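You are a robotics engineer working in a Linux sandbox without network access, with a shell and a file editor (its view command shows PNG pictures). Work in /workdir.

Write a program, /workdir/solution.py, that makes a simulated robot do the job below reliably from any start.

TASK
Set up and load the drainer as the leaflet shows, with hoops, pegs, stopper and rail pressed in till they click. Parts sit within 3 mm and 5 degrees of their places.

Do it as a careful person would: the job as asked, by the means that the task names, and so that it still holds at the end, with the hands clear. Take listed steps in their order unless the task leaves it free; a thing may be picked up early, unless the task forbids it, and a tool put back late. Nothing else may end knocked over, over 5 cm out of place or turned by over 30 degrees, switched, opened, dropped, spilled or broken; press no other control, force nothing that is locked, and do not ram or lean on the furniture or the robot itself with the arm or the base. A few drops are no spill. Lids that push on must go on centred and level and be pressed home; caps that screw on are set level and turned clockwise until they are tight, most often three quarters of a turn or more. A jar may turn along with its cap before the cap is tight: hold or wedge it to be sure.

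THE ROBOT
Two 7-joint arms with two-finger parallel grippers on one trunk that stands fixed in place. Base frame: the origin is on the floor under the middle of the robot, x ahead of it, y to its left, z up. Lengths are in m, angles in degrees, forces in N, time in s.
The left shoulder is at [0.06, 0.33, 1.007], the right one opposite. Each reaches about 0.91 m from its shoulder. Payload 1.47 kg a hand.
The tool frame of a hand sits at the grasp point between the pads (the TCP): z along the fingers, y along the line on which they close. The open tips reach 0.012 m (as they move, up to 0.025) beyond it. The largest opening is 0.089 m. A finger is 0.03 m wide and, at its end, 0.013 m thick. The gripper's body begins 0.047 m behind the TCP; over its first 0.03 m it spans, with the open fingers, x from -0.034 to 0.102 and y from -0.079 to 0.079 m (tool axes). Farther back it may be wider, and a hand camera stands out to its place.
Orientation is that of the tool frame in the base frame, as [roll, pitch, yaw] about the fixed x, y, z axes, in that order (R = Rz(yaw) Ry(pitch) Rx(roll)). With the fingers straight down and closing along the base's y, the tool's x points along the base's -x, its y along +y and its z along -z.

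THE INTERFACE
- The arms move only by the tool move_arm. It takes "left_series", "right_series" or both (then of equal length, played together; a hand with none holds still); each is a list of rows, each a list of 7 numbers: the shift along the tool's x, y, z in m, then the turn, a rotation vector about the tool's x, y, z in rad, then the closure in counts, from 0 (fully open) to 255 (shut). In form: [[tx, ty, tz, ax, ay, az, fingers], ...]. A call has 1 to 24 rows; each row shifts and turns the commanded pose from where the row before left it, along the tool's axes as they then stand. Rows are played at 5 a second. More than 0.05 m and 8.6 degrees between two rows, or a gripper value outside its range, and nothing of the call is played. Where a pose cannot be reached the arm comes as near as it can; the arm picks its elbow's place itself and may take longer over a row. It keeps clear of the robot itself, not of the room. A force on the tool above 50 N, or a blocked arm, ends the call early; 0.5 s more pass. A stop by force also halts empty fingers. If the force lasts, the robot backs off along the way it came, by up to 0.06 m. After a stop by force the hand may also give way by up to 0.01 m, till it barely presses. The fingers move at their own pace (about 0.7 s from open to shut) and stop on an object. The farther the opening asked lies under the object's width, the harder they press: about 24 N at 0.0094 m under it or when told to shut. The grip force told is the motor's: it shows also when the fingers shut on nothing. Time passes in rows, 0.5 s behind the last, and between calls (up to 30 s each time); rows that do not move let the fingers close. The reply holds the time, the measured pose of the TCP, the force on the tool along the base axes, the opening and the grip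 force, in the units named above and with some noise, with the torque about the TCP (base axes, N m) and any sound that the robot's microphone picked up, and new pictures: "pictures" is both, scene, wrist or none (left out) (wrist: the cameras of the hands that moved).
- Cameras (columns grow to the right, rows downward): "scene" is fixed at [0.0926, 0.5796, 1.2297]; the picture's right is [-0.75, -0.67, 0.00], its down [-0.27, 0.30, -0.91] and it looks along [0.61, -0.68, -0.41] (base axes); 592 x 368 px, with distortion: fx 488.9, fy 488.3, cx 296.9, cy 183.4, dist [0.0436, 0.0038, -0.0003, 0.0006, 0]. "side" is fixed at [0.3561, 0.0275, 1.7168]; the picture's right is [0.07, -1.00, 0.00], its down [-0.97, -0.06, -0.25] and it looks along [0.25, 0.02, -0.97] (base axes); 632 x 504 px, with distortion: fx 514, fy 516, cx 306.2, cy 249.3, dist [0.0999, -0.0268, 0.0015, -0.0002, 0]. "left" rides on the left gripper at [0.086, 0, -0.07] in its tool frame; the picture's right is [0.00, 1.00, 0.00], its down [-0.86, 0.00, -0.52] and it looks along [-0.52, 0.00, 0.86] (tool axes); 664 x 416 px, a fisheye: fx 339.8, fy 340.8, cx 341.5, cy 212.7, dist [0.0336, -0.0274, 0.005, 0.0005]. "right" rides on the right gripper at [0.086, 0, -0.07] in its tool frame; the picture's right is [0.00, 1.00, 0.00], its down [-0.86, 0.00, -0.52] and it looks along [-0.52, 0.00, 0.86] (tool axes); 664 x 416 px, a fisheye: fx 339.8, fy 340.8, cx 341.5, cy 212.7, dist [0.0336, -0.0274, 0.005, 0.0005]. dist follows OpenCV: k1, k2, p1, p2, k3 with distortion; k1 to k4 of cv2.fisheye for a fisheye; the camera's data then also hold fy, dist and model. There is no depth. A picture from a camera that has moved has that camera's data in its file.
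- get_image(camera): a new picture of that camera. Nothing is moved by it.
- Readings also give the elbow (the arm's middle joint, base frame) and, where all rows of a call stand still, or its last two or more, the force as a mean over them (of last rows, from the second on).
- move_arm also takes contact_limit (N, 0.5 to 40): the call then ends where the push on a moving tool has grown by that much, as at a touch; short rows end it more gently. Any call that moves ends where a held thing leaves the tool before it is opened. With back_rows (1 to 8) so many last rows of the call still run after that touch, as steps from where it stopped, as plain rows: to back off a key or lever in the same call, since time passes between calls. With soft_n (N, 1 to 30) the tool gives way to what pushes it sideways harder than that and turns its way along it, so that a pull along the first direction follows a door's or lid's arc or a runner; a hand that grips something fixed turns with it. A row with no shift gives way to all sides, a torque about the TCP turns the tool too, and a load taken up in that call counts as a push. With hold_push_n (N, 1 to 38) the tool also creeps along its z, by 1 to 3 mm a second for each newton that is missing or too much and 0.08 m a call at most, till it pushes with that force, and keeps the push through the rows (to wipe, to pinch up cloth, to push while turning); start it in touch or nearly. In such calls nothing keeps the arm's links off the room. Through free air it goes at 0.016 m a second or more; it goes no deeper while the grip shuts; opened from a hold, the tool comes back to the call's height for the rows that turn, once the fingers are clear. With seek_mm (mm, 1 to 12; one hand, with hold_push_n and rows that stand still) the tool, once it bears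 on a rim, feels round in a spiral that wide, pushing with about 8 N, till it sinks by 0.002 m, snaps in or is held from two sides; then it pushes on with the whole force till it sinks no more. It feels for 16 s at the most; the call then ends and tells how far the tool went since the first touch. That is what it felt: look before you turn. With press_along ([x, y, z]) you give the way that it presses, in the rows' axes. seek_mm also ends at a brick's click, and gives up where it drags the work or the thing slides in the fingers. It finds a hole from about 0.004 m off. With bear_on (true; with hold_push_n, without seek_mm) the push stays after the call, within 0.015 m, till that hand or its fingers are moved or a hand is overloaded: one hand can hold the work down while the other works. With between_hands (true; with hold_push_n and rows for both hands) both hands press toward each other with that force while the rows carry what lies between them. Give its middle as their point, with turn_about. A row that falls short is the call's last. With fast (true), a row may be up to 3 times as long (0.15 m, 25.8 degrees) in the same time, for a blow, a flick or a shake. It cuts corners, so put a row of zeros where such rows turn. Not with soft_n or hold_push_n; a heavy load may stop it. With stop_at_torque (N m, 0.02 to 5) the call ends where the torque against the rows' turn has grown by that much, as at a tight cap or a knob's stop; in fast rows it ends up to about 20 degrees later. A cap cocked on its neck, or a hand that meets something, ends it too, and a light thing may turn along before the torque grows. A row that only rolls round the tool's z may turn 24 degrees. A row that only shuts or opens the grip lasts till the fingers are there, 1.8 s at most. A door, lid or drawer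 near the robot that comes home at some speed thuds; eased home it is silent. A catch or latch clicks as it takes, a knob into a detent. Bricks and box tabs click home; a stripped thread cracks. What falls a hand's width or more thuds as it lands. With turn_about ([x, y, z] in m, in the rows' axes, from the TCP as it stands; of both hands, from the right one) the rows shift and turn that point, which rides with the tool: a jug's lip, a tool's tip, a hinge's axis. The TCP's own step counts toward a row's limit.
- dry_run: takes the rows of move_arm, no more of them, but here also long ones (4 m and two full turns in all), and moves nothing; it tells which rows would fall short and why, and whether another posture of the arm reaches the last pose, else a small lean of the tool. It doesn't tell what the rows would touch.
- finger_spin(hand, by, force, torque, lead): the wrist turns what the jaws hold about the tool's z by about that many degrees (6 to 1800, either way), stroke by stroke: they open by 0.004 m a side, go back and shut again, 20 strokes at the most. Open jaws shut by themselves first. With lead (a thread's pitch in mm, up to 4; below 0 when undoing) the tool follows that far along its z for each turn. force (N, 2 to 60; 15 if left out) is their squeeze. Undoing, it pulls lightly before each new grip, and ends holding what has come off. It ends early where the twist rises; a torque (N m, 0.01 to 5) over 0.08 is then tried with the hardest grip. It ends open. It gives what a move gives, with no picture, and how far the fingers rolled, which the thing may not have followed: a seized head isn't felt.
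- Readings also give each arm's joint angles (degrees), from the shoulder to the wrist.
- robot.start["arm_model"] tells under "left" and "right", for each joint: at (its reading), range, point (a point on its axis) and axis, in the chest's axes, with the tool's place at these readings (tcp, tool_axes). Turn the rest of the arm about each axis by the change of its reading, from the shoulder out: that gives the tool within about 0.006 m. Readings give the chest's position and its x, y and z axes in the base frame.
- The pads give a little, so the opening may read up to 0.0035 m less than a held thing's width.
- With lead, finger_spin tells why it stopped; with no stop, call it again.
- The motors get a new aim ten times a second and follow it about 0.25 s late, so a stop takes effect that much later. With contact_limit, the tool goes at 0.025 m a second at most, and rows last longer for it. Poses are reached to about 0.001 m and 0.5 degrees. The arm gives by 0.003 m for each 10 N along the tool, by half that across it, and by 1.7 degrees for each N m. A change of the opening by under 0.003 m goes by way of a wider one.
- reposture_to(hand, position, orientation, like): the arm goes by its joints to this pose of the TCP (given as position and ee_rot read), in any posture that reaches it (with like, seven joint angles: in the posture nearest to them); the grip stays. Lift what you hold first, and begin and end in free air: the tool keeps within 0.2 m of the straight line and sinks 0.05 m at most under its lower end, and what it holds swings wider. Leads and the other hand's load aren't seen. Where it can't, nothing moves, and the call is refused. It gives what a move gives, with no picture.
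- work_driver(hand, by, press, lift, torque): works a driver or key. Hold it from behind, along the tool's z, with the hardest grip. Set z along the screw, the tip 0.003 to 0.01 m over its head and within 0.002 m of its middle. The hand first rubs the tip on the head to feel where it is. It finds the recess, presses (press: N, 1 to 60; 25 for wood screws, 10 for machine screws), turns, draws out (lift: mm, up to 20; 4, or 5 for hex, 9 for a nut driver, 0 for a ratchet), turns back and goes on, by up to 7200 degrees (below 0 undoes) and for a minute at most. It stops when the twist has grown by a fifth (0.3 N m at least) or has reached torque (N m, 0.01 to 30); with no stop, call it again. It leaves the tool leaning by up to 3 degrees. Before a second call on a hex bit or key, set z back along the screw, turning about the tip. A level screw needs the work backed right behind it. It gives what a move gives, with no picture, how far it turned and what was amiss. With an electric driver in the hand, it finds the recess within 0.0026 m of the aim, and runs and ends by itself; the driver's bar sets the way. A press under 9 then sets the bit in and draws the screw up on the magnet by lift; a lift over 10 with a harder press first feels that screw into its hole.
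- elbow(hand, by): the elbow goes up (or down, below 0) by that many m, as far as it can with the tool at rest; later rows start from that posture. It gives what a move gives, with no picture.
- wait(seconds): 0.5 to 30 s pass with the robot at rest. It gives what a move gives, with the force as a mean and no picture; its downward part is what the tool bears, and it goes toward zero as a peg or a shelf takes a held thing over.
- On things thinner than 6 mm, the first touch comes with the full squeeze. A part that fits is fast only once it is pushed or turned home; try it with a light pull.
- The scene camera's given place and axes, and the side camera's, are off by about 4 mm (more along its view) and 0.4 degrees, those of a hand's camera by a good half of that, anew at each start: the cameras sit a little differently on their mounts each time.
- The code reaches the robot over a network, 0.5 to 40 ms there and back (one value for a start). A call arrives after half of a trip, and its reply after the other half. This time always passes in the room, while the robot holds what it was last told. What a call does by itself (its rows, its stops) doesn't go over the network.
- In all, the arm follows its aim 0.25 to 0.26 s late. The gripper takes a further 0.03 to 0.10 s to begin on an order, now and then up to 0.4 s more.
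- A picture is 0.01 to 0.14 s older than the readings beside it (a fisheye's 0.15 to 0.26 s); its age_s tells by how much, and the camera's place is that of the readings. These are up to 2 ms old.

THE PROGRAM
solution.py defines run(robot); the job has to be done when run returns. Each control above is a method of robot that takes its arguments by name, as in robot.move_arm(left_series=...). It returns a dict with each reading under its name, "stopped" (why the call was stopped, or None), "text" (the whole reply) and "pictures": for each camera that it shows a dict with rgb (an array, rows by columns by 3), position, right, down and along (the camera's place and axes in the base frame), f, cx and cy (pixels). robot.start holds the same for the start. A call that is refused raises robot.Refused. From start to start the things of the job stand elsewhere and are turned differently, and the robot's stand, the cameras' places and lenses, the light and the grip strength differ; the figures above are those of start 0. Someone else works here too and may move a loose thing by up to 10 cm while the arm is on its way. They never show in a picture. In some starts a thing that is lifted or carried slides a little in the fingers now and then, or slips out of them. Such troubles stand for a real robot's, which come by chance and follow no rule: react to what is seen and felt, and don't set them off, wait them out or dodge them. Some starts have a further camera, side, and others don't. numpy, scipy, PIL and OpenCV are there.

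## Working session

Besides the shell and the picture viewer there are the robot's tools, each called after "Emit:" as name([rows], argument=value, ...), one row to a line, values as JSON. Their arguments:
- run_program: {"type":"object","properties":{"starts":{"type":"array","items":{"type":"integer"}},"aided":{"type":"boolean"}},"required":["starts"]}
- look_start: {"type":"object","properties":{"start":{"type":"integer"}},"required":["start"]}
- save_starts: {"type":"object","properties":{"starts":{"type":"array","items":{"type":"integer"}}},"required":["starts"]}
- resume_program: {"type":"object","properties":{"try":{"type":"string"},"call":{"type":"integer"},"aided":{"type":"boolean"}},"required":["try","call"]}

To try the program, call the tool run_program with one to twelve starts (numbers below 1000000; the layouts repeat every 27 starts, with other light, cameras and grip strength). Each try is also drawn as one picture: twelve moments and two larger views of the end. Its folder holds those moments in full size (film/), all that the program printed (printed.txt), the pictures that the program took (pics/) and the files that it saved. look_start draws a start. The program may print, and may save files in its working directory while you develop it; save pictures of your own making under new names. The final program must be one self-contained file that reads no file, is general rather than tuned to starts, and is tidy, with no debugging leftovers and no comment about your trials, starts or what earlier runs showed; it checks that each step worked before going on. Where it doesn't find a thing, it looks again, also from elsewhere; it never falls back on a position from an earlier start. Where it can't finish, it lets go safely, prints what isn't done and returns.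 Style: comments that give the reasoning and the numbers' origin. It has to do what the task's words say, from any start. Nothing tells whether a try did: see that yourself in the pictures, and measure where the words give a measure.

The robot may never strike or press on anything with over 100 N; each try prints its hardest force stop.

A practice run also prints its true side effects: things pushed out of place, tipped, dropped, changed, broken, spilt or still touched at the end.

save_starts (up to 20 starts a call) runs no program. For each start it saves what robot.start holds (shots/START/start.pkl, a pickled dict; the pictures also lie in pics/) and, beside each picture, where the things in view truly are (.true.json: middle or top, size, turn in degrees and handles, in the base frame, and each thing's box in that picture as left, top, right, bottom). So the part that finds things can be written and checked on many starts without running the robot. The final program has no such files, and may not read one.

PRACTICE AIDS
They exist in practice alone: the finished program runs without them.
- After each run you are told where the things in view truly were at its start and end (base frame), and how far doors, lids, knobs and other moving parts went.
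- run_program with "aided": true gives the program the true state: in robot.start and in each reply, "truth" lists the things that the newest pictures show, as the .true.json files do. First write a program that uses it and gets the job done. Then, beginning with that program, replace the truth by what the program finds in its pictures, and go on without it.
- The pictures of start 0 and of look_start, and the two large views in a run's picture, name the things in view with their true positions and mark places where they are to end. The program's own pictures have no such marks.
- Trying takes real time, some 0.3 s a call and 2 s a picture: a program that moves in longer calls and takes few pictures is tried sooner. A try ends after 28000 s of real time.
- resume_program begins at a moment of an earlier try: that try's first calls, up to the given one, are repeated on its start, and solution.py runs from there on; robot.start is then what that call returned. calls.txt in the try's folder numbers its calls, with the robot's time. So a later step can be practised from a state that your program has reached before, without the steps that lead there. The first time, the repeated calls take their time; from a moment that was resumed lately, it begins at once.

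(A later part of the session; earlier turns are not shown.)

```bash
cd /workdir; cat src/4_arm.py; cat dbg.py; cat lg.sh; cat t68.py
```

```text
# ---------------------------------------------------------------- the arms

class Trouble(Exception):
    """A step went wrong in a way that a new look and a new try may mend."""


class Arm:
    """One arm: its readings, its kinematics and its moves."""

    # Elbow up, with the wrist bent down, to either side, or up.
    SEEDS = np.radians([(0, 15, 0, 100, q5, q6, 0) for q5, q6 in ((0, 50), (-80, 50), (80, 50), (0, -45))])
    # The arm as balls: from the elbow to the wrist, then wrist, body, camera and fingers.
    FOREARM = np.linspace(0, 1, 5)[:, None]
    HAND = np.array([(0, 0, -0.17), (0, 0.04, -0.08), (0, -0.04, -0.08), (0.08, 0, -0.085),
                     (0, 0.03, -0.01), (0, -0.03, -0.01)])
    RADII = np.array([0.085, 0.075, 0.07, 0.07, 0.075, 0.06, 0.06, 0.06, 0.04, 0.045, 0.045])

    def __init__(self, robot, side, listen):
        start, model = robot.start, robot.start["arm_model"][side]
        chest = pose(np.transpose(start["chest axes"]), start["chest position"])
        self.robot, self.side, self.listen = robot, side, listen
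        self.pivots, self.axes = apply(chest, np.array(model["point"])), unit(model["axis"]) @ chest[:3, :3].T
        self.zero, self.limits = np.radians(model["at"]), np.radians(model["range"])
        self.tool = chest @ pose(spin(spin_of(np.transpose(model["tool_axes"]))), model["tcp"])
        self.load = self.hold = None        # the thing in the hand, and its pose in the tool frame
        self.closure = self.troubles = 0     # troubles: how often a step has failed with this load
        self.pose = None
        self.read(start)
        self.aim = self.pose                # the commanded pose, which the rows shift and turn
        self.lens = start["pictures"][side]
        camera = np.column_stack([self.lens[axis] for axis in ("right", "down", "along")])
        self.mount = inverse(self.pose) @ pose(spin(spin_of(camera)), self.lens["position"])

    def read(self, reply):
        def reading(name):
            return np.array(reply[f"{self.side}_{name}"], float)

        now = pose(Rotation.from_euler("xyz", reading("ee_rot"), degrees=True).as_matrix(), reading("position"))
        self.trail, self.pose = np.array([now if self.pose is None else self.pose, now]), now
        self.joints, self.width = np.radians(reading("joint angles")), float(reading("gripper_width"))
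        if self.load:
            self.load.pose = self.pose @ self.hold

    @property
    def shape(self):
        return hand_shape(round(self.width / MM))

    def forward(self, joints):
        """For a stack of postures: the tool's pose and each joint's pivot and axis."""
        turns = spin((joints - self.zero)[..., None] * self.axes)
        links = pose(turns, self.pivots - np.einsum("...ij,...j->...i", turns, self.pivots))
        for i in range(1, 7):
            links[..., i, :, :] = links[..., i - 1, :, :] @ links[..., i, :, :]
        pivots, axes = (np.einsum("...ij,...j->...i", links[..., :3, :3], v) for v in (self.pivots, self.axes))
        return links[..., 6, :, :] @ self.tool, pivots + links[..., :3, 3], axes

    def solve(self, goals, joints, rounds, ease=0.0):
        """Damped least squares, as the robot follows rows; ease draws the elbow upright.

        Gives the joints and whether they reach the goals. 0.3 m weighs turns against shifts.
        """
        for _ in range(rounds):
            tools, pivots, axes = self.forward(joints)
            miss = np.concatenate([(goals - tools)[..., :3, 3], 0.3 * spin_of(goals @ inverse(tools))], -1)
            slopes = np.concatenate([np.cross(axes, tools[..., None, :3, 3] - pivots), 0.3 * axes], -1)
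            drift = -ease * joints * (0, 0, 1, 0, 0.15, 0, 0)
            wanted = miss - np.einsum("...i,...ij->...j", drift, slopes)
            gram = np.swapaxes(slopes, -1, -2) @ slopes + 1e-4 * np.eye(6)
            change = drift + (slopes @ np.linalg.solve(gram, wanted[..., None]))[..., 0]
            joints = joints + change / np.maximum(1, np.abs(change).max(-1, keepdims=True) / 0.5)
        return joints, np.linalg.norm(miss, axis=-1) < 2 * MM

    def strain(self, joints):
        """What a posture costs: joints near their ends, the elbow swung out or nearly straight."""
        spare = np.degrees(np.minimum(joints - self.limits[:, 0], self.limits[:, 1] - joints))
        degrees = np.degrees(joints)
        cost = (2 * np.sum(np.maximum(1 - spare / 45, 0) ** 2, -1) + (degrees[..., 2] / 70) ** 2
                + (degrees[..., 4] / 150) ** 2 + np.maximum((70 - degrees[..., 3]) / 25, 0) ** 2)
        # The arm is at full stretch with the elbow at 28 degrees. Plans are made with
        # an empty hand and keep a reserve, which may be used up once the load is taken.
        reserve = 0 if self.load else 4
        return np.where((spare.min(-1) > 3 + reserve) & (degrees[..., 3] > 34 + reserve), cost, np.inf)

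    def postures(self, goals):
        """For each goal a posture from each seed, and its strain (infinite if out of reach)."""
        flat = goals.reshape(-1, 4, 4)
        joints = np.zeros((len(flat), len(self.SEEDS), 7))
        strain = np.full(joints.shape[:2], np.inf)
        # The wrist is 0.25 m behind the TCP and gets no farther than 0.74 m from the shoulder.
        within = np.linalg.norm(flat[:, :3, 3] - 0.25 * flat[:, :3, 2] - self.pivots[0], axis=1) < 0.74
        chosen = np.flatnonzero(within & (flat[:, 2, 2] < 0.1))
        if len(chosen):
            _, first, copies = np.unique(flat[chosen].reshape(-1, 16).round(2), axis=0,
                                         return_index=True, return_inverse=True)
            found, reached = self.solve(flat[chosen[first], None], np.tile(self.SEEDS, (len(first), 1, 1)), 22, 0.3)
            found = (found + np.pi) % (2 * np.pi) - np.pi
            joints[chosen] = found[copies.ravel()]
            strain[chosen] = np.where(reached, self.strain(found), np.inf)[copies.ravel()]
        return joints.reshape(goals.shape[:-2] + joints.shape[1:]), strain.reshape(goals.shape[:-2] + (-1,))

    def track(self, path, joints):
        """The postures that the arm will take along a path, as far as it can keep to it."""
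        track = []
        for goal in path:
            joints, reached = self.solve(goal, joints, 4)
            # The robot slows down for a joint that has far to go; 25 to 30 degrees in a row is a wrist flip.
            flips = track and np.degrees(np.abs(joints - track[-1])).max() > (30 if self.load else 25)
            if not reached or flips or np.isinf(self.strain(joints)):
                break
            track.append(joints)
        return np.array(track)

    def follow(self, path, joints):
        """The postures along a path, or None if the arm cannot keep to all of it."""
        track = self.track(path, joints)
        return track if len(track) == len(path) else None

    def balls(self, joints):
        tools, pivots, _ = self.forward(np.atleast_2d(joints))
        forearm = pivots[:, None, 3] + self.FOREARM * (pivots[:, None, 4] - pivots[:, None, 3])
        return np.concatenate([forearm, apply(tools, self.HAND)], 1)

    def distance_to(self, other, joints):
        """How near this arm comes, in any of the postures, to the other arm and what they hold."""
        mine, theirs = self.balls(joints), other.balls(other.joints)[0]
        least = (np.linalg.norm(mine[:, :, None] - theirs, axis=-1) - self.RADII[:, None] - self.RADII).min()
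        if self.load:
            middles = apply(self.forward(np.atleast_2d(joints))[0] @ self.hold, self.load.shape.middle)
            least = min(least, (np.linalg.norm(middles - theirs, axis=-1) - self.RADII).min() - self.load.shape.radius)
        if other.load:
            least = min(least, (np.linalg.norm(mine - other.load.middle, axis=-1) - self.RADII).min()
                        - other.load.shape.radius)
        return least

    def command(self, rows, **options):
        """Play rows of six numbers; tells whether the arm was stopped."""
        reply = self.robot.move_arm(**{self.side + "_series": [[*row, self.closure] for row in rows.tolist()]}, **options)
        aim = functools.reduce(np.matmul, pose(spin(rows[:, 3:]), rows[:, :3]), self.aim)
        self.heed(reply, None if reply["stopped"] or "hold_push_n" in options else aim)
        return bool(reply["stopped"])

    def heed(self, reply, aim):
        """Take in the reply to a move. If the move fell short, the robot goes on from where the tool is."""
        self.read(reply)
        self.listen(reply)
        self.aim = self.pose if aim is None or apart(aim, self.pose)[0] > 5 * MM else aim
        if self.load and self.has_lost_it():
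            raise Trouble(f"the {self.load.kind.name} has left the {self.side} hand")

    def has_lost_it(self):
        return self.width < self.gripped - min(5 * MM, self.gripped / 2)

    def play(self, path, **options):
        """Move through the poses, a row for each; tells whether the arm was stopped on the way."""
        aim, rows = self.aim, []
        for goal in np.concatenate([line(a, b, 0.049, 8.5) for a, b in zip([aim, *path], path)]):
            # The robot keeps four decimals of a row. What is lost goes into the next, or it would add up.
            step = inverse(aim) @ goal
            rows.append(np.r_[step[:3, 3], spin_of(step)].round(4))
            aim = aim @ pose(spin(rows[-1][3:]), rows[-1][:3])
        return any(self.command(np.array(rows[i:i + 24]), **options) for i in range(0, len(rows), 24))

    def move(self, path):
        """Follow a path through free air."""
        # Half a degree of error at the start of a long way puts its end 5 mm off; much more is a hindrance.
        if self.play(path) or apart(self.pose, path[-1])[0] > 15 * MM:
            raise Trouble(f"the {self.side} arm did not get where it was sent")

    def feel(self, goal, force=3.0):
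        """Move straight to a pose, slowly; tells whether a touch ended the move."""
        return self.play(line(self.aim, goal, 5 * MM, 2), contact_limit=force)

    def steady(self, goal, gauge, point=np.zeros(3)):
        """Work the tool onto a pose; tells whether it touched something.

        The columns of gauge are three directions, each divided by the miss that
        is allowed along it at the point (in the tool frame).
        The joints stick and slip, which scatters the tool by about 0.5 mm round
        its aim. Making up for all of a miss would add to that, so only half is.
        """
        for _ in range(8):
            if np.linalg.norm(apply(goal - self.pose, point) @ gauge) < 1 and apart(self.pose, goal)[1] < 0.5:
                break
            self.aim = between(self.aim, self.pose, 0.5)
            if self.feel(goal):
                return True
        return False

    def home_in(self, stations, point):
        """Feel through the poses, and so learn how far a point of the tool lags; tells whether it touched something.

        On the move the scatter evens out, so for a stroke that follows only the mean of the misses is made up for.
        """
        if apart(self.aim, self.pose)[1] > 0.5:     # more than the arm's own error: a stop under load has left it turned
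            self.aim = self.pose
        for count, station in enumerate(stations, 1):
            if self.feel(station):
                return True
            self.aim = shifted(self.aim, apply(self.pose - self.aim, point) / count)
        return False

    def jaws(self, opening, on_the_way=False):
        """Set the opening, or let the fingers narrow to it during the next move."""
        closure = max(round(255 * (1 - opening / 0.0889)), 0)   # the counts are evenly spread over the 89 mm
        if on_the_way:
            self.closure = max(closure, self.closure)
        elif closure != self.closure:
            self.closure = closure
            self.command(np.zeros((2, 6)))

    def take(self, thing, hold):
        self.load, self.hold, self.gripped, self.troubles = thing, hold, self.width, 0
        thing.pose = self.pose @ hold
        self.taken_from = thing.middle

    def let_go(self, opening):
        self.jaws(opening)
        self.load = None

    def reposture(self, goal, joints):
        """Go to a pose by the joints; tells whether the robot found a way."""
        orientation = Rotation.from_matrix(goal[:3, :3]).as_euler("xyz", degrees=True)
        try:
            reply = self.robot.reposture_to(hand=self.side, position=goal[:3, 3].tolist(),
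                                            orientation=orientation.tolist(), like=np.degrees(joints).tolist())
        except self.robot.Refused:
            return False
        self.heed(reply, goal)
        return True


# ======== development harness (not part of the final program)
import pickle, time, traceback, os
np.set_printoptions(precision=2, suppress=True, linewidth=220)
LOG = open('log.txt', 'w', buffering=1)
def log(*a): print(*a, file=LOG)
KINDS = {k.name: k for k in (TRAY, PARTS_BOARD, SURROUNDINGS, HOOPS, PEGS, STOPPERS, RAILS, CUPS, DIVIDERS, SAUCERS, GLASSES)}
TRUE = {'drainer base': 'base', 'saucer hoop': 'hoop', 'orange peg': 'peg', 'black drain stopper': 'stopper', 'steel rail': 'rail',
        'hooked cutlery cup': 'cup', 'cup divider': 'divider', 'saucer': 'saucer', 'amber tea glass': 'glass'}
class Enough(Exception): pass
class Spy:
    def __init__(s, robot):
        s.r, s.start, s.Refused, s.n, s.t, s.truth, s.last = robot, robot.start, robot.Refused, 0, 0, None, None
    def __getattr__(s, name):
        def call(**kw):
            s.n += 1
            if s.t > LIMIT: raise Enough()
            try: r = getattr(s.r, name)(**kw)
            except s.Refused as e:
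                log('  #%d %s REFUSED %s' % (s.n, name, e)); raise
            s.t = r.get('time_s', s.t); s.last = r
            if r.get('pictures'): s.truth = r.get('truth')
            h = kw.get('hand') or ('left' if 'left_series' in kw else 'right')
            opt = {k: (np.round(v, 2).tolist()) for k, v in kw.items() if k in ('contact_limit', 'hold_push_n', 'seek_mm', 'soft_n')}
            e = ''
            if name == 'move_arm' and not r['stopped']:
                rows = np.array(kw[h + '_series']); A = functools.reduce(np.matmul, pose(spin(rows[:, 3:6]), rows[:, :3]), JOB[0].arms[h == 'right'].aim)
                e = 'e%s a%s' % (((r[h + '_position'] - A[:3, 3]) * 1e3).round(1), np.degrees(spin_of(Rotation.from_euler('xyz', r[h + '_ee_rot'], degrees=True).as_matrix() @ A[:3, :3].T)).round(1))
            stop = r['stopped'] or ''
            if 'changed by as much' in stop: stop = 'TOUCH' + stop.split()[3]
            log('  #%d t%.0f %s n%d %s p%s %s F%s w%.1f %s %s' % (s.n, s.t, h[0] + ('' if name == 'move_arm' else ' ' + name), len(kw.get(h + '_series', ())), ' '.join(k[0] + str(v) for k, v in opt.items()), (np.array(r[h + '_position']) * 1e3).round(1), e,
                np.array(r[h + '_contact_force']).round().astype(int), r[h + '_gripper_width'] * 1e3, stop[:110], ' '.join(l for l in r['text'].splitlines() if l.startswith(('heard', 'note', 'seek')))))
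            return r
        return call
def err(job, thing):
    T = [t for t in (job.robot.truth or []) if TRUE.get(t['name']) == thing.kind.name]
    if not T: return ''
    t = min(T, key=lambda t: np.linalg.norm(thing.middle - t['centre']))
    return 'err%s tilt %.1f/%s' % (((thing.middle - t['centre']) * 1e3).round(1), angle_between(thing.pose[:3, 2], EZ), t.get('tilt', 0))
def state(job):
    ix = lambda t: job.things.index(t) if t in job.things else None
    return dict(n=job.robot.n, things=[(t.kind.name, t.pose) for t in job.things], room=[t.pose for t in job.room],
                holders=[(ix(a), ix(b)) for a, b in job.holders.items()], parts=[ix(s.part) for s in job.steps], fast=[ix(t) for t in job.fast], shaken=[ix(t) for t in job.shaken],
                arms=[dict(mount=a.mount, closure=a.closure, load=ix(a.load), hold=a.hold, gripped=getattr(a, 'gripped', 0), pose=a.pose, aim=a.aim, joints=a.joints, width=a.width) for a in job.arms])
def restore(job, S):
    job.things = [Thing(KINDS[k], p) for k, p in S['things']]; job.room = [Thing(SURROUNDINGS, p) for p in S['room']]
    get = lambda i: None if i is None else job.things[i]
    job.board = (job.all_of(PARTS_BOARD) or [None])[0]; job.holders = {get(a): get(b) for a, b in S['holders'] if a is not None and b is not None}
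    for s, i in zip(job.steps, S['parts']): s.part = get(i)
    job.fast = {get(i) for i in S.get('fast', [i for i in S['parts'] if i is not None and get(i).kind in CLICKING])}; job.shaken = {get(i) for i in S.get('shaken', [])}
    for a, d in zip(job.arms, S['arms']): a.__dict__.update(d); a.load = get(d['load'])
def wrap(cls, name, before=None, after=None):
    old = getattr(cls, name)
    def new(s, *a, **k):
        if before: before(s, *a)
        t0 = time.process_time(); r = old(s, *a, **k)
        if after: after(s, r, time.process_time() - t0, *a)
        return r
    setattr(cls, name, new)
def _look(job, views, dt, *arms):
    pickle.dump(dict(state=state(job), truth=job.robot.truth, views=[(v.arm.side, cv2.imencode('.png', job.robot.last['pictures'][v.arm.side]['rgb'])[1]) for v in views]),
                open('look%03d.pkl' % job.robot.n, 'wb'))
wrap(Mover, 'look', after=_look)
def _conf(job, r, dt, thing, views, guesses):
    if views and job.robot.n > 0 and thing in job.things:
        F = traces([thing], views, job.things)
        log('      %s %s match %.2f tint %.2f n%s moved %s %.1fdeg %s cpu %.1f' % ('fit' if r else 'NOFIT', thing.kind.name, match(F), tint(thing, views, job.things), [round(f.weight.sum()) for f in F], ((thing.middle - apply(guesses[0][0], thing.shape.middle)) * 1e3).round(1), apart(guesses[0][0], thing.pose)[1], err(job, thing), dt))
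wrap(Finder, 'confirm', after=_conf)
_fit = fit
def fit(doubts, views, scene, window=10, arms=()):
    first = {t: t.middle for t in doubts}; R = {t: t.pose for t in doubts}; found = _fit(doubts, views, scene, window, arms)
    if arms:
        for t in doubts: log('      fit %s w%d match %.2f n%s moved %s %.1fdeg %s' % (t.kind.name, window, match(found), [round(f.weight.sum()) for f in found], ((t.middle - first[t]) * 1e3).round(1), apart(R[t], t.pose)[1], err(JOB[0], t)))
    return found
VERBOSE, JOB = [True], [None]
def quiet(*a): VERBOSE[0] = False
def loud(job, r, dt, *a):
    VERBOSE[0] = True
    if isinstance(r, list):
        for t in r: log('   found', t.kind.name, (t.middle * 1e3).round(1), err(job, t), 'cpu %.1f' % dt)
        if not r: log('   no', a[0].name, 'cpu %.1f' % dt)
def _admit(job, r, dt, cands, views, count):
    log('   admit', cands[0][1].kind.name if cands else '', np.sort([m for m, t in cands])[::-1][:5], *['%s %s' % ((t.middle * 1e3).round(1), err(job, t)) for t in r])
wrap(Finder, 'admit', after=_admit)
def _do(job, step):
    pickle.dump(state(job), open('state%03d.pkl' % job.robot.n, 'wb')); log('== step', job.steps.index(step), step.kind.name, 'call', job.robot.n, 't%.0f' % job.robot.t)
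wrap(Job, 'do', _do)
wrap(Job, 'fetch', lambda job, thing, g: log('   fetch %s %s cost %.1f w%.0f+%.0f z%s x%s' % (thing.kind.name, g.arm.side, g.cost, g.width * 1e3, g.spare * 1e3, (thing.pose @ inverse(g.hold))[:3, 2], (thing.pose @ inverse(g.hold))[:3, 0])))
def _off(job, arm, step):
    goal, axes = job.goal_of(step); return ((arm.load.pose - arm.load.twin_of(goal))[:3, 3] @ axes * 1e3).round(1)
for _n in ('aim', 'land', 'sink'): wrap(Job, _n, after=lambda job, r, dt, arm, step, *a, _n=_n: log('   ' + _n, step.kind.name, r if _n != 'sink' else '', _off(job, arm, step)))
def _loc(job, r, dt, step, views):
    d, a = step.part.misfit(job.goal_of(step)[0]); log('   locate', step.kind.name, r, '%.1f mm %.1f deg' % (d * 1e3, a))
wrap(Job, 'locate', after=_loc)
wrap(Job, 'review', lambda job: log('== review'))
wrap(Job, 'watch', after=lambda job, r, dt, arm, *a: log('   watch', (job.other(arm).pose @ job.other(arm).mount)[:3, 3] - arm.load.middle, 'cpu %.1f' % dt))
wrap(Mover, 'suspects', after=lambda job, r, dt: log('   suspects', [(t.kind.name, (t.middle * 1e3).round()) for t in r]))
wrap(Mover, 'plan', after=lambda job, r, dt, t, *a: dt > 4 and log('   plan', t.kind.name, r and round(r.cost, 1), 'cpu %.0f' % dt))
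wrap(Job, 'press', after=lambda job, r, dt, arm: log('   press', arm.load in job.fast))
_print = print
def print(*a, **k):
    _print(*a, **k)
    if 'file' not in k: _print('>>', *a, file=LOG)
_run = run
_init = Job.__init__
def _new_init(job, robot):
    JOB[0] = job
    if RESUME:
        now = robot.start; robot.start = pickle.load(open(RESUME[0] + '/start.pkl', 'rb')); _init(job, robot)
        S = pickle.load(open(RESUME[0] + '/state%03d.pkl' % RESUME[1], 'rb')); restore(job, S); robot.n = S['n']
        for a, d in zip(job.arms, S['arms']): a.read(now); a.aim = d.get('aim', a.pose)
        job.survey = lambda: None
    else: _init(job, robot)
    only = ONLY
    if PER: only = PER[min(PER, key=lambda k: np.abs(np.array(k) - robot.start['left_position']).sum())]
    if only: job.steps[:] = [job.steps[i] for i in only]
    pickle.dump(robot.start, open('start.pkl', 'wb'))
Job.__init__ = _new_init
def run(robot):
    try: _run(Spy(robot))
    except Enough: log('ENOUGH')
    except Exception:
        log(traceback.format_exc()); raise
    log('cpu %.0f' % time.process_time())
for d in runs/$1_start*; do echo "--- $d"; grep -h "${2:-pop\|^##\|^>>\|suspects\|sink div\|sink cup\|Error\|locate.*False}" $d/log.txt | sed 's/array//g; s/  */ /g' | cut -c1-${3:-170}; done
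import glob,re,sys
for d in sorted(glob.glob('runs/%s*_start*'%(sys.argv[1] if len(sys.argv)>1 else '0[34]'))):
    try: L=open(d+'/log.txt').read().splitlines()
    except: continue
    seq=[]; kinds=set(); other=[]
    for l in L:
        if l.startswith('== step'): k=l.split()[3]; seq.append(' '+k[:3]+':')
        if l.startswith('  #') and 'heard' in l:
            h=l.split('heard',1)[1]; seq.append(''.join(s[0].upper() for s in re.findall('snap|pop',h)))
            if re.sub('snap|pop|[:,; ]','',h): other.append(h[1:40].strip())
    s=''.join(seq); print(d[5:],s.count('S')-s.count('P'),re.sub(r' \w\w\w:(?= |$)','',s)[:170],other[:3])
```

```bash
cd /workdir; cat src/1_geometry.py src/2_models.py
```

```text
"""Set up and load the dish drainer as its leaflet shows.

The program carries a solid model of every part. The hand cameras find the
parts by matching the models' edges, a planner picks a hand and a grip that
are in reach and free of collisions at both ends of each transfer, and every
part is measured again in the hand, over its place, before it is set down.

Lengths are in metres unless they are written with MM or stand in a model,
and poses are 4 x 4 matrices in the robot's base frame.
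"""
import collections
import functools
import itertools
import re

import cv2
import numpy as np
from scipy.spatial.transform import Rotation

MM = 0.001
EX, EY, EZ = np.eye(3)


# ---------------------------------------------------------------- poses

def unit(v):
    v = np.asarray(v, float)
    return v / np.maximum(np.linalg.norm(v, axis=-1, keepdims=True), 1e-12)


def pose(turn=np.eye(3), place=(0, 0, 0)):
    """Poses from rotation matrices and positions; both may be stacks."""
    turn, place = np.asarray(turn, float), np.asarray(place, float)
    out = np.zeros(np.broadcast_shapes(turn.shape[:-2], place.shape[:-1]) + (4, 4))
    out[..., :3, :3], out[..., :3, 3], out[..., 3, 3] = turn, place, 1
    return out


def at(x=0.0, y=0.0, z=0.0):
    return pose(place=(x, y, z))


def spin(vector):
    """Rotation matrices from rotation vectors."""
    vector = np.asarray(vector, float)
    flat = Rotation.from_rotvec(vector.reshape(-1, 3)).as_matrix()
    return flat.reshape(vector.shape + (3,))


def spin_of(turn):
    """Rotation vectors from rotation matrices or poses."""
    flat = Rotation.from_matrix(turn[..., :3, :3].reshape(-1, 3, 3)).as_rotvec()
    return flat.reshape(turn.shape[:-2] + (3,))


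def about(axis, degrees):
    return pose(spin(np.radians(degrees) * np.asarray(axis, float)))


def inverse(T):
    back = np.swapaxes(T[..., :3, :3], -1, -2)
    out = T.copy()
    out[..., :3, :3], out[..., :3, 3:] = back, -back @ T[..., :3, 3:]
    return out


def apply(T, points):
    """The points moved by a pose; a stack of poses gives a set of points for each."""
    if T.ndim > 2:
        return np.atleast_2d(points) @ np.swapaxes(T[..., :3, :3], -1, -2) + T[..., None, :3, 3]
    return points @ T[:3, :3].T + T[:3, 3]


def shifted(T, by):
    """The pose moved by a vector given in the base frame."""
    return pose(T[..., :3, :3], T[..., :3, 3] + by)


def angle_between(a, b):
    return np.degrees(np.arccos(np.clip(np.sum(unit(a) * unit(b), -1), -1, 1)))


def swing(a, b):
    """The smallest rotation, as a vector, that takes direction a to b."""
    return unit(np.cross(a, b)) * np.radians(angle_between(a, b))[..., None]


def apart(a, b):
    """The distance between two poses, and the angle between them in degrees."""
    return (np.linalg.norm(a[..., :3, 3] - b[..., :3, 3], axis=-1),
            np.degrees(np.linalg.norm(spin_of(inverse(a) @ b), axis=-1)))


def between(start, goal, shares):
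    """The poses at the given shares of the straight way from start to goal."""
    shares = np.asarray(shares)[..., None]
    return pose(spin(shares * spin_of(goal @ inverse(start))) @ start[:3, :3],
                start[:3, 3] + shares * (goal - start)[:3, 3])


def line(start, goal, step=0.04, turn=8.0):
    """Poses on the straight way after start, at most a step and a turn (degrees) apart."""
    distance, angle = apart(start, goal)
    count = int(max(distance / step, angle / turn)) + 1
    return between(start, goal, np.arange(1, count + 1) / count)


# ---------------------------------------------------------------- shapes
# A solid is convex and is given by two rings of corners, in mm, that run
# anticlockwise seen from above: the lower ring and the upper one.

def ring(outline, z):
    return np.column_stack([outline, np.full(len(outline), float(z))])


def rectangle(half_x, half_y, x=0, y=0, corner=0):
    signs = np.array([(1, 1), (-1, 1), (-1, -1), (1, -1)])
    middles = signs * (half_x - corner, half_y - corner) + (x, y)
    if not corner:
        return middles.astype(float)
    angles = np.radians(90 * np.arange(4)[:, None] + (0, 22.5, 45, 67.5, 90))
    arcs = corner * np.stack([np.cos(angles), np.sin(angles)], -1)
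    return (middles[:, None] + arcs).reshape(-1, 2)


def circle(radius, x=0, y=0, sides=24):
    angles = np.arange(sides) * 2 * np.pi / sides
    return np.column_stack([x + radius * np.cos(angles), y + radius * np.sin(angles)])


def prism(outline, z0, z1):
    return ring(outline, z0), ring(outline, z1)


def box(x0, x1, y0, y1, z0, z1):
    return prism(rectangle(abs(x1 - x0) / 2, abs(y1 - y0) / 2,
                           (x0 + x1) / 2, (y0 + y1) / 2), z0, z1)


def cone(r0, r1, z0, z1, sides=24):
    return ring(circle(r0, sides=sides), z0), ring(circle(r1, sides=sides), z1)


def wall(outer, inner, z0, z1):
    """The wall between two outlines, as one solid for each side."""
    return [prism(np.array([outer[i - 1], outer[i], inner[i], inner[i - 1]]), z0, z1)
            for i in range(len(outer))]


def inside(points, low, high):
    within = (points > low) & (points < high)
    return within[..., 0] & within[..., 1] & within[..., 2]


class Shape:
    """A union of convex solids, with sample points along its edges.

    marks are closed lines on faces that look up (the mouth of a socket, a
    painted line): they show as edges but need no solid of their own.
    bevel gives, for a place (x, y, z) on an edge, the radius to which it is rounded.
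    """

    def __init__(self, solids, marks=(), spacing=3.0, bevel=lambda x, y, z: 0 * z):
        self.corners = np.vstack([r for solid in solids for r in solid]) * MM
        self.low, self.high = self.corners.min(0), self.corners.max(0)
        self.middle, self.radius = (self.low + self.high) / 2, np.linalg.norm(self.high - self.low) / 2
        normals, offsets, lines = [], [], []
        for lower, upper in solids:
            sides = unit(np.cross(np.roll(lower, -1, 0) - lower, upper - lower))
            normals.append(np.vstack([sides, -EZ, EZ]))
            offsets.append(np.r_[np.sum(sides * lower, 1), -lower[0, 2], upper[0, 2]] * MM)
            caps = np.tile(EZ, (len(sides), 1))
            lines += [(lower, np.roll(lower, -1, 0), sides, -caps),
                      (upper, np.roll(upper, -1, 0), sides, caps),
                      (lower, upper, np.roll(sides, 1, 0), sides)]
        self.normals, self.offsets = np.vstack(normals), np.concatenate(offsets)
        self.firsts = np.cumsum([0] + [len(n) for n in normals[:-1]])
        self.spacing = spacing * MM
        if spacing:
            self.sample_edges(lines, marks, spacing)
            self.bevels = bevel(*self.points.T / MM) * ~self.smooth * MM

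    def sample_edges(self, lines, marks, spacing):
        """Keep, for each sample, its direction and the two faces that meet there."""
        solid_count = sum(len(line[0]) for line in lines)
        for mark in marks:
            up = np.tile(EZ, (len(mark), 1))
            lines = lines + [(mark, np.roll(mark, -1, 0), up, up)]
        start, end, first, second = (np.vstack(column) for column in zip(*lines))
        length = np.linalg.norm(end - start, axis=1)
        reached = np.cumsum(length)
        stations = np.arange(spacing / 2, reached[-1], spacing)
        i = np.searchsorted(reached, stations)
        along = unit(end - start)[i]
        points = (end[i] - along * (reached[i] - stations)[:, None]) * MM
        first, second, marked = first[i], second[i], i >= solid_count
        smooth = (angle_between(first, second) < 31) & ~marked
        # Probe the three quarters round an edge that its own solid leaves
        # free. With one or all three filled, two solids merely join there.
        filled = sum((self.distance(points + 0.2 * MM * side) < 0).astype(int)
                     for side in (first - second, second - first, first + second))
        buried = self.distance(points + 0.2 * MM * (first + second)) < 0
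        keep = np.where(smooth | marked, ~buried, filled == 0)
        self.points, self.along, self.smooth = points[keep], along[keep], smooth[keep]
        self.first, self.second = first[keep], second[keep]

    def distance(self, points):
        """Signed distance, a little short beyond edges and corners."""
        heights = self.normals @ points.T - self.offsets[:, None]
        return functools.reduce(np.minimum, (faces.max(0) for faces in np.split(heights, self.firsts[1:])))

    def nearest(self, points, far):
        """For each set of points, the least distance from the shape, up to `far`."""
        close = inside(points, self.low - far, self.high + far)
        distances = np.full(close.shape, far)
        if close.any():
            distances[close] = self.distance(points[close])
        return distances.min(-1, initial=far)

    def hides(self, points, eye):
        """Which points the shape hides from the eye (both in its own frame)."""
        rays = eye - points
        share = np.clip(np.sum((self.middle - points) * rays, 1) / np.sum(rays * rays, 1), 0, 1)
        near = np.linalg.norm(points + share[:, None] * rays - self.middle, axis=1) < self.radius
        hidden = np.zeros(len(points), bool)
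        if near.any():
            here = points[near] @ self.normals.T - self.offsets
            there = self.normals @ eye - self.offsets
            with np.errstate(divide="ignore", invalid="ignore"):
                crossing = here / (here - there)
            enters = np.where(here > 0, np.where(there > 0, 2, crossing), 0)
            leaves = np.where(there > 0, crossing, 1)
            crossed = (np.maximum.reduceat(enters, self.firsts, axis=1)
                       < np.minimum.reduceat(leaves, self.firsts, axis=1))
            outside = np.maximum.reduceat(there, self.firsts) > 0   # not the camera's own case
            hidden[near] = crossed[:, outside].any(1)
        return hidden

    def facing(self, eye):
        """Edge samples that face the eye: sharp creases, and the outline of what is round."""
        rays = eye - self.points
        first, second = np.sum(rays * self.first, 1) > 0, np.sum(rays * self.second, 1) > 0
        return np.flatnonzero(np.where(self.smooth | (self.bevels > 0), first != second, first | second))

    def apparent(self, chosen, eye):
        """Where the samples show: a rounded edge does so where the ray grazes it."""
        points, outward = self.points[chosen], self.first[chosen] + self.second[chosen]
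        grazed = unit(np.cross(self.along[chosen], eye - points))
        grazed *= np.sign(np.sum(grazed * outward, 1, keepdims=True))
        return points + self.bevels[chosen, None] * (grazed - outward)

    def skin(self, chosen):
        """The samples lifted just off the surface, so that they do not hide themselves."""
        return self.points[chosen] + 0.3 * MM * (self.first[chosen] + self.second[chosen])


# ---------------------------------------------------------------- the parts
# All sizes are in mm and were measured on the parts. Each part's frame has its
# origin under its foot and z up, as it stands in the finished drainer.

FLOOR = 8                                   # the tray's floor and the seat of every socket
HOOP_SLOTS = [(-110, 0), (-80, 0), (-50, 0)]
PEG_SOCKETS = [(8, 35), (8, -35)]
DRAIN = (75, -52)
RAIL_SLOT = (117, 15)

BASE = Shape(
    [prism(rectangle(131.5, 71.5, corner=8.5), 0, FLOOR)]
    + wall(rectangle(135, 75, corner=12), rectangle(131.5, 71.5, corner=8.5), 0, 16)
    + [prism(rectangle(9.5, 28.5, *p), FLOOR, 20) for p in HOOP_SLOTS]
    + [box(-120, -40, 31 * s, 36 * s, FLOOR, 30) for s in (1, -1)]
    + [prism(circle(12, *p), FLOOR, 20) for p in PEG_SOCKETS]
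    + [prism(circle(12, *DRAIN), FLOOR, 16), prism(rectangle(9.5, 53.5, *RAIL_SLOT), FLOOR, 20)],
    [ring(rectangle(6.7, 25.7, *p), 20) for p in HOOP_SLOTS]
    + [ring(circle(7.7, *p), 20) for p in PEG_SOCKETS]
    + [ring(circle(6.6, *DRAIN), 16), ring(rectangle(6.7, 50.7, *RAIL_SLOT), 20)],
    spacing=4)

# The parts board, with z = 0 on its top. Its holders are things to keep off.
BOARD_HALF, BOARD_THICKNESS = (330, 140), 12
SAUCER_RACKS = (-196, -261)
HOLDERS = ([(9.5, 28.5, x, -94.5, 8) for x in (-110, -65, -20)]
           + [(9.5, 53.5, 185, 55, 8), (22, 5.2, 240, -85, 25)])
BOARD = Shape(
    [prism(rectangle(*BOARD_HALF), -BOARD_THICKNESS, 0)]
    + [prism(rectangle(*h[:4]), 0, h[4]) for h in HOLDERS]
    + [prism(circle(10.5, x, -94.5), 0, 8) for x in (30, 75)]
    + [box(x + 8 * s, x + 12 * s, 2, 118, 0, 65) for x in SAUCER_RACKS for s in (1, -1)],
    spacing=5)

# What surrounds the board, in its frame: the table, the leaflet that leans back
# behind it, the crate at one end and the kitchen things at the other.
ROOM = Shape([box(-900, 900, -160, 450, -60, -BOARD_THICKNESS),
              (ring(rectangle(215, 103, 0, 247), -BOARD_THICKNESS), ring(rectangle(215, 10, 0, 340), 258)),
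              box(348, 750, -101, 290, -BOARD_THICKNESS, 40),
              box(-800, -345, -140, 170, -BOARD_THICKNESS, 60),
              box(-800, -215, 170, 350, -BOARD_THICKNESS, 200)], spacing=15)

HOOP = Shape([box(-6, 6, -25, 25, 0, 17.5), box(-6, 6, -25, 25, 69, 78)]
             + [box(-6, 6, 18 * s, 25 * s, 17.5, 69) for s in (1, -1)],
             bevel=lambda x, y, z: 2 * ((abs(y) > 24) | (z < 1) | (z > 77)))
PEG = Shape([cone(7, 7, 0, 57), cone(7, 6.3, 57, 57.7)], spacing=2)
STOPPER = Shape([cone(6, 6, 0, 8), cone(8.8, 8.8, 8, 23.6)], spacing=1.5)
RAIL = Shape([box(-6, 6, -50, 50, 0, 15.7)]
             + [box(-2.5, 2.5, 42.4 * s, 48.4 * s, 15.7, 120) for s in (1, -1)]
             + [box(-2.5, 2.5, -42.4, 42.4, z, z + 10) for z in (41.7, 102)])
# The cup's hook is on its +x side; two pairs of ribs form the divider's groove.
CUP = Shape([box(-25.5, 14.5, -34, 34, 0, 3)]
            + [box(x, x + 3, -34, 34, 0, 85) for x in (-28.5, 14.5)]
            + [box(-28.5, 17.5, 34 * s, 37 * s, 0, 85) for s in (1, -1)]
            + [box(14.5, 28.5, -35, 35, 85, 88), box(25.5, 28.5, -35, 35, 72, 85)]
            + [box(x, x + 3.5, 2.4 * s, 5.2 * s, 3, 80) for x in (-25.5, 11) for s in (1, -1)],
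            bevel=lambda x, y, z: 5 * ((abs(y) > 36) & (z > 0.1) & (z < 84.9)))
DIVIDER = Shape([box(-18.5, 18.5, -1.5, 1.5, 0, 84), box(-13.5, 13.5, -6, 6, 84, 99)],
                bevel=lambda x, y, z: np.where(z > 83.9, 2, 1.2))
# The saucer's z is its axis and points to its hollow side.
SAUCER = Shape([cone(30, 60, 0, 9.5, 48), cone(60, 60, 9.5, 14, 48)],
               [ring(circle(60.1, sides=48), 9.5)], spacing=4)
GLASS = Shape([cone(28.3, 23.7, 0, 71.5, 36)])    # upside down, mouth at z = 0


def tip_reach(opening):
    """How far the finger tips stand beyond the TCP: the fingers swing on 60 mm links."""
    return np.sqrt(0.06 ** 2 - (opening / 2 - 0.007) ** 2) - 0.035


@functools.lru_cache(maxsize=None)
def hand_shape(opening_mm):
    """The gripper, its camera and the wrist, in the tool frame."""
    half, tip = opening_mm / 2, tip_reach(opening_mm * MM) / MM
    solids = [box(-34, 34, -52, 52, -155, -46), box(-57, -33, -18, 18, -122, -78),
              box(34, 80, -8, 8, -132, -88), box(73, 110, -17, 17, -106, -64), cone(40, 40, -250, -155, 8),
              box(-8, 8, -86, 86, -90, -70), (ring(rectangle(8, 86), -70), ring(rectangle(8, 76), -46))]
    # Measured by touch: a finger thickens from 11 to 15 mm, and beside it swings a
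    # thin link that the cameras do not show, 68 mm long, about a pivot at y = 16, z = -75.
    swung = np.arcsin((half - 7) / 60) + np.radians(25)
    for s in (1, -1):
        def section(inner, outer, z):
            return ring(rectangle(15, (outer - inner) / 2, 0, s * (half + (inner + outer) / 2)), tip - z)

        solids += [(section(0, 15, 25), section(0, 11, 0)), (section(0, 15, 40), section(0, 15, 25)),
                   (section(2, 36, 66), section(4, 18, 38)),
                   box(-4, 4, s * half, s * (18 + 68 * np.sin(swung)), -75, 68 * np.cos(swung) - 74.5)]
    return Shape(solids, spacing=0)


# Colours as log(red / green), log(blue / green) and log(brightness / the
# picture's median), each with its tolerance. Shade changes only the last.
COLOURS = {"teal": ((-0.65, -0.05, 0.0), (0.22, 0.15, 1.0)),
           "orange": ((0.52, -0.85, 0.3), (0.15, 0.22, 1.0)),
           "amber": ((0.38, -0.42, -0.2), (0.13, 0.17, 0.7)),
           "blue": ((-0.22, 0.40, -0.2), (0.18, 0.20, 1.0)),
           "black": ((0.03, -0.06, -1.15), (0.15, 0.15, 0.35)),
           "pale": ((0.02, -0.05, 0.65), (0.13, 0.13, 0.5)),
           "brown": ((0.13, -0.11, -0.2), (0.13, 0.13, 0.4))}


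def lattice(xs, ys, zs):
    return np.array(list(itertools.product(xs, ys, zs)), float)


LEANS = sorted({s * a for s in (1, -1) for a in (0, 10, 20, 30, 45, 60, 70, 80, 90, 105, 120, 135, 150)})
ALL_ROUND = range(0, 180, 30)


def pinch(point, across, width, cost=0.0, toward=-EZ, leans=LEANS, turns=(0,)):
    """The grips that close on a point (mm) of a part, as (frame, width, cost).

    The hand may lean about the line on which it closes and have its camera on
    either side. It is best along `toward`, the way in which the part is pushed.
    """
    return [(about(EZ, turn) @ pose(np.column_stack([np.cross(y, toward), y, toward]), np.array(point) * MM)
             @ about(EY, lean), width * MM, cost + (lean / 75) ** 2)
            for y in (across, -across) for lean in leans for turn in turns]


class Kind:
    """What the parts of one kind have in common.

    core: points inside the part (mm) that show its colour from every side.
    stances: the ways it can rest, as turns; the first is how it is laid out.
    twins: the turns about its z that leave it the same (more than two: it is round).
    asides: how far (mm) from the middle of the 30 mm wide pads it may be held.
    """

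    def __init__(self, name, shape, colour, core, stances=(np.eye(4),), twins=(0,), grips=(), asides=(0,)):
        self.name, self.shape, self.round = name, shape, len(twins) > 2
        self.colour, self.core = list(COLOURS).index(colour), np.asarray(core, float) * MM
        self.twins = np.array([about(EZ, angle) for angle in twins])
        self.stances, self.asides = [self.resting(turn) for turn in stances], np.array(asides) * MM
        self.frames, self.widths, self.costs = (np.array([g[i] for g in grips]) for i in range(3))

    def resting(self, turn):
        """The pose with that turn in which its middle is over the origin and its lowest corner at z = 0."""
        return shifted(turn, -apply(turn, self.shape.corners)[:, 2].min() * EZ
                       - apply(turn, self.shape.middle) * (1, 1, 0))

    def askew(self):
        """All the ways in which it may lean on other things, about 22 degrees apart."""
        span = 360 / len(self.twins)
        return [self.resting(about(EY, tilt) @ about(EZ, roll))
                for tilt in np.linspace(0, 180, 9)
                for roll in np.linspace(0, span, int(span * np.sin(np.radians(tilt)) / 25) + 1, endpoint=False)]


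UPRIGHT, INVERTED, ROUND = np.eye(4), about(EX, 180), range(0, 360, 30)
TRAY = Kind("base", BASE, "pale", lattice((-25, 40, 95), (-20, 20, 55), (FLOOR,)))
PARTS_BOARD = Kind("board", BOARD, "brown", lattice((-300, -150, 150, 300), (-125, -40), (0,)))
SURROUNDINGS = Kind("room", ROOM, "pale", ())
HOOPS = Kind("hoop", HOOP, "teal",
             np.vstack([lattice((0,), (-21.5, 21.5), (12, 32, 52, 73)), lattice((0,), (-7, 7), (12, 73))]),
             (UPRIGHT, about(EY, 90), about(EX, 90)), (0, 180),
             pinch((0, 0, 72), EX, 12) + pinch((0, 0, 68), EY, 50, 0.5))
PEGS = Kind("peg", PEG, "orange", lattice((0,), (0,), (13, 23, 33, 43, 53)),
            (UPRIGHT, about(EY, 90)), ROUND, pinch((0, 0, 48), EY, 14, turns=ALL_ROUND))
STOPPERS = Kind("stopper", STOPPER, "black", lattice((-4, 4), (-4, 4), (12, 20)),
                (UPRIGHT, about(EY, 90), INVERTED), ROUND, pinch((0, 0, 19), EY, 17.6, turns=ALL_ROUND), (0, 9, -9))
RAILS = Kind("rail", RAIL, "teal", lattice((0,), (-44, -22, 0, 22, 44), (12,)),
             (UPRIGHT, about(EY, 91.5)), (0, 180),
             pinch((0, 0, 107), EX, 5) + pinch((0, 45.4, 78), EY, 6, 2) + pinch((0, -45.4, 78), EY, 6, 2))
CUPS = Kind("cup", CUP, "pale", lattice((-24, 13), (-32, 0, 32), (40, 80)),
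            (UPRIGHT, about(EY, -90), about(EX, 90), about(EX, -90), about(EY, 80), INVERTED),
            grips=pinch((0, 0, 79), EX, 57) + pinch((-5.5, 0, 73), EY, 74, 0.6)
            + pinch((-5.5, 35.5, 77), EY, 3, 1.5) + pinch((-5.5, -35.5, 77), EY, 3, 1.5))
# The divider lies flat and must end upright. Held at a slant, by the corners of the pads, it spares the wrist
# half of that turn; held square, the pads must keep beyond the plate, which is wider than the head.
DIVIDERS = Kind("divider", DIVIDER, "teal",
                np.vstack([lattice((-13, 13), (0,), (6, 30, 54, 78)), lattice((-8, 8), (0,), (92,))]),
                (about(EX, 87), about(EY, 90)), (0, 180),
                [grip for y, z, lean in ((8.9, 89.2, 45), (6.5, 90, 60), (0, 101.5, 80), (0, 101.5, 85))
                 for grip in pinch((0, y, z), EX, 27, toward=about(EX, -lean)[:3, :3] @ -EZ, leans=(0,), turns=(0, 180))]
                + pinch((0, 0, 92), EX, 27, leans=(-20, 0, 20)) + pinch((0, 0, 92), EY, 12, 0.3)
                + [grip for z in (45, 62) for grip in pinch((0, 0, z), EX, 37, 0.3, turns=(0, 180), leans=(70, 78, 87, 96))]
                + pinch((8, 0, 62), EY, 3, 0.5) + pinch((-8, 0, 62), EY, 3, 0.5))
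# A saucer lines up with the pads, so they must lie on its wall, which slopes by 18 degrees.
SAUCERS = Kind("saucer", SAUCER, "blue", ring(circle(60, sides=24), 12),
               (about(EY, 90), UPRIGHT, INVERTED), range(0, 360, 15),
               pinch((51, 0, 9), unit((-9.5, 0, 30)), 4.7, toward=unit((-30, 0, -9.5)),
                     leans=(0,), turns=range(0, 360, 15)))
GLASSES = Kind("glass", GLASS, "amber", lattice((-10, 10), (-10, 10), (30, 66)),
               (UPRIGHT, about(EY, 86.3), INVERTED), range(0, 360, 15),
               pinch((0, 0, 65), EY, 49, leans=(-60, -45, -30, -20, -10, 0, 10, 20, 30, 45, 60), turns=range(0, 180, 15)))
CLICKING = (HOOPS, PEGS, STOPPERS, RAILS)


class Thing:
    """One thing in the room, as the program believes it to be."""

    def __init__(self, kind, place):
        self.kind, self.shape, self.pose = kind, kind.shape, place
        self.outlined = None

    def outline(self):
        """Its edge samples in the base frame, and the box round them."""
        if self.outlined is None or self.outlined[0] is not self.pose:
            points = apply(self.pose, self.shape.points)
            self.outlined = self.pose, points, points.min(0) - 2 * MM, points.max(0) + 2 * MM
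        return self.outlined[1:]

    @property
    def middle(self):
        return apply(self.pose, self.shape.middle)

    def twin_of(self, goal):
        """Of the poses in which the thing looks as it would at the goal, the one nearest its own."""
        if self.kind.round:
            return pose(spin(swing(self.pose[:3, 2], goal[:3, 2])) @ self.pose[:3, :3], goal[:3, 3])
        return min(goal @ self.kind.twins, key=lambda twin: apart(self.pose, twin)[1])

    def misfit(self, goal):
        """How far its middle is from where the goal has it, and by how many degrees it is turned."""
        centre = at(*self.shape.middle)
        return apart(self.pose @ centre, self.twin_of(goal) @ centre)


def gaps(shape, places, things, far):
    """For each of the poses, how near the shape comes to any of the things, up to `far`.

    Its corners are held against their faces, and their edges against its faces.
    """
    corners = apply(places, shape.corners)
    low, high = corners.min((0, 1)) - far, corners.max((0, 1)) + far
    least, edges = np.full(len(places), far), [np.zeros((0, 3))]
    for thing in things:
        points, bottom, top = thing.outline()
        if np.all((bottom < high) & (top > low)):
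            least = np.minimum(least, thing.shape.nearest(apply(inverse(thing.pose) @ places, shape.corners), far))
            edges.append(points[inside(points, low, high)])
    return np.minimum(least, shape.nearest(apply(inverse(places), np.vstack(edges)), far))
```

```bash
cd /workdir; cat sim.py; cat t30.py; cat simall.sh
```

```text
"""Kinematic stand-in for the robot: checks that plans exist and how long they take."""
from dev import *
import json
np.set_printoptions(precision=2,suppress=True,linewidth=200)
def layout(s):
    T=[]
    for f in glob.glob(f'/workdir/shots/{s}/pics/*.true.json'):
        d=json.load(open(f)); T+=d if isinstance(d,list) else d['things']
    S=true_things(T)
    if not any(t.kind is PARTS_BOARD for t in S):
        y=[t for t in S if t.kind is RAILS][0].c[1]+0.185; b=Thing(PARTS_BOARD,at(0.656,y,0.752)@about(EZ,-90)); S.append(b)
    b=[t for t in S if t.kind is PARTS_BOARD][0]; b.pose=at(*b.pose[:2,3],0.752)@about(EZ,-90)
    return S
class Fake:
    class Refused(Exception): pass
    def __init__(s,n):
        s.start=pickle.load(open(f'/workdir/shots/{n}/start.pkl','rb')); s.k={h:Arm(s,h,lambda r:0) for h in('left','right')}; s.t=0; s.rep=0; s.job=None; s.worst=1
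        for a in s.k.values(): a.pose=a.forward(a.joints)[0]
    def reply(s,stop=None,text=''):
        r=dict(stopped=stop,text=text,pictures=s.start['pictures'])
        for h,a in s.k.items():
            r[h+'_position']=a.pose[:3,3]; r[h+'_ee_rot']=Rotation.from_matrix(a.pose[:3,:3]).as_euler('xyz',degrees=True); r[h+'_joint angles']=np.degrees(a.joints); r[h+'_gripper_width']=a.width
        return r
    def move_arm(s,pictures=None,contact_limit=None,**kw):
        text=''; stop=None
        for h,a in s.k.items():
            rows=kw.get(h+'_series')
            if rows is None: continue
            assert len(rows)<=24
            for r in rows:
                assert np.linalg.norm(r[:3])<=0.05 and np.degrees(np.linalg.norm(r[3:6]))<=8.6,r
                if contact_limit==13: text='heard: snap'; break
                if contact_limit in(2.5,2) and s.left(h)<0.0005: stop='touch'; break
                a.pose=a.pose@pose(spin(r[3:6]),r[:3]); a.joints,ok=a.solve(a.pose,a.joints,5); s.t+=0.2
                if not ok or (a.joints<a.limits[:,0]).any() or (a.joints>a.limits[:,1]).any(): print('   !! short',h,np.degrees(a.joints).round(),a.pose[:3,3],a.pose[:3,2],[f.name for f in __import__('traceback').extract_stack()][3:-2])
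                s.z=getattr(s,'z',0)+r[2]
                A=s.job.arms[h=='right']
                if A.load: A.load.pose=a.pose@A.hold
                d=a.distance_to(s.k['left' if h=='right' else 'right'],a.joints)
                if d<-0.035 and d<s.worst: print('   !! near',h,round(d,3),a.pose[:3,3],s.k['left' if h=='right' else 'right'].pose[:3,3],[f.name for f in __import__('traceback').extract_stack()][3:-2],s.job.next_step().kind.name)
                s.worst=min(s.worst,d)
            a.width=s.w if r[6]==255 else 0.0888-0.000349*r[6]
        s.t+=0.5
        return s.reply(stop,text)
    def left(s,h): A=s.job.arms[h=="right"]; return s.job.height_left(A,s.job.cur) if "lay_down" not in [f.name for f in __import__("traceback").extract_stack()] else apply(A.load.pose,A.load.shape.corners)[:,2].min()-0.752
    def reposture_to(s,hand,position,orientation,like):
        a=s.k[hand]; a.pose=pose(Rotation.from_euler('xyz',orientation,degrees=True).as_matrix(),position); a.joints,ok=a.solve(a.pose,np.radians(like),20); s.t+=5; s.rep+=1
        if not ok or np.isinf(a.strain(a.joints)): print('   !! reposture',np.degrees(a.joints),ok)
        return s.reply()
class SJ(Job):
    def calibrate(s,a,b):
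        s.things=layout(s.n); s.board=s.all_of(PARTS_BOARD)[0]; s.room=[Thing(SURROUNDINGS,s.board.pose)]; return True
    def candidates(s,*a): return []
    def confirm(s,*a): return True
    def audit(s,*a): pass
    def aim(s,arm,step,aside): s.cur=step; s.told(arm); return Job.aim(s,arm,step,aside)
    def fetch(s,thing,grip):
        s.robot.w=grip.width; Job.fetch(s,thing,grip); a=grip.arm
        s.note='%s %s cost %.1f w%.0f+%.0f tool z%s x%s q%s'%(thing.kind.name,a.side,grip.cost,grip.width*1e3,grip.spare*1e3,a.pose[:3,2],a.pose[:3,0],np.degrees(a.joints).round().astype(int))
    def find_in_hand(s,*a): return True
    def told(s,arm):
        lookers=s.arms; o=s.other(arm); ray=(o.pose@o.mount)[:3,3]-arm.load.middle
        if V: print('  ',s.note,'-> z',arm.pose[:3,2],'x',arm.pose[:3,0],np.degrees(arm.joints).round().astype(int),'obs',len(lookers),ray,'%.2f'%abs(unit(ray)@arm.pose[:3,1]),'t%.0f'%s.robot.t,'rep',s.robot.rep)
        s.costs.append(s.note.split()[0][:3]+s.note.split()[1][0].upper()+s.note.split()[3]+('' if len(lookers)==2 else '!'))
    def check(s,step,views): step.part.pose=s.holder_of(step).pose@step.place
if __name__=='__main__':
    V="v" in sys.argv; sys.argv=[a for a in sys.argv if a!="v"]
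    for n in map(int,sys.argv[1:]):
        t0=time.time(); r=Fake(n); j=SJ(r); r.job=j; j.n=n; j.costs=[]
        try: j.work(); j.finish()
        except Trouble as e: print('TROUBLE',e)
        print(n,'done',sum(bool(s.part) for s in j.steps),'t %.0f rep %d cpu %.0f arms %.3f'%(r.t,r.rep,time.time()-t0,r.worst),*j.costs,flush=True)
from sim import *
def upto(n,k):
    r=Fake(n); j=SJ(r); r.job=j; j.n=n; j.costs=[]; j.calibrate(0,0)
    for st in j.steps[:k]:
        t=[t for t in j.all_of(st.kind) if t not in j.holders][0]; t.pose=j.goal_of(st)[0]; st.part=t; j.holders[t]=j.holder_of(st)
    return j
if __name__=='__main__':
  for n in map(int,sys.argv[2:]):
    k=int(sys.argv[1]); j=upto(n,k); st=j.steps[k]; goal,axes=j.goal_of(st); t=[t for t in j.all_of(st.kind) if t not in j.holders][0]
    t0=time.time(); g=j.plan(t,*j.ends_of(st))
    print(n,'lies',t.middle,'head',t.pose[:3,2],'goal',goal[:3,3],'|',g and '%s %.1f w%.0f+%.0f z%s -> %s'%(g.arm.side,g.cost,g.width*1e3,g.spare*1e3,(t.pose@inverse(g.hold))[:3,2],(goal@inverse(g.hold))[:3,2]),'%.0fs'%(time.time()-t0),flush=True)
export OMP_NUM_THREADS=1 OPENBLAS_NUM_THREADS=1
for n in "$@"; do timeout 700 nice -n 19 python3 sim.py $n 2>&1 | uniq; done > simall.txt
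```

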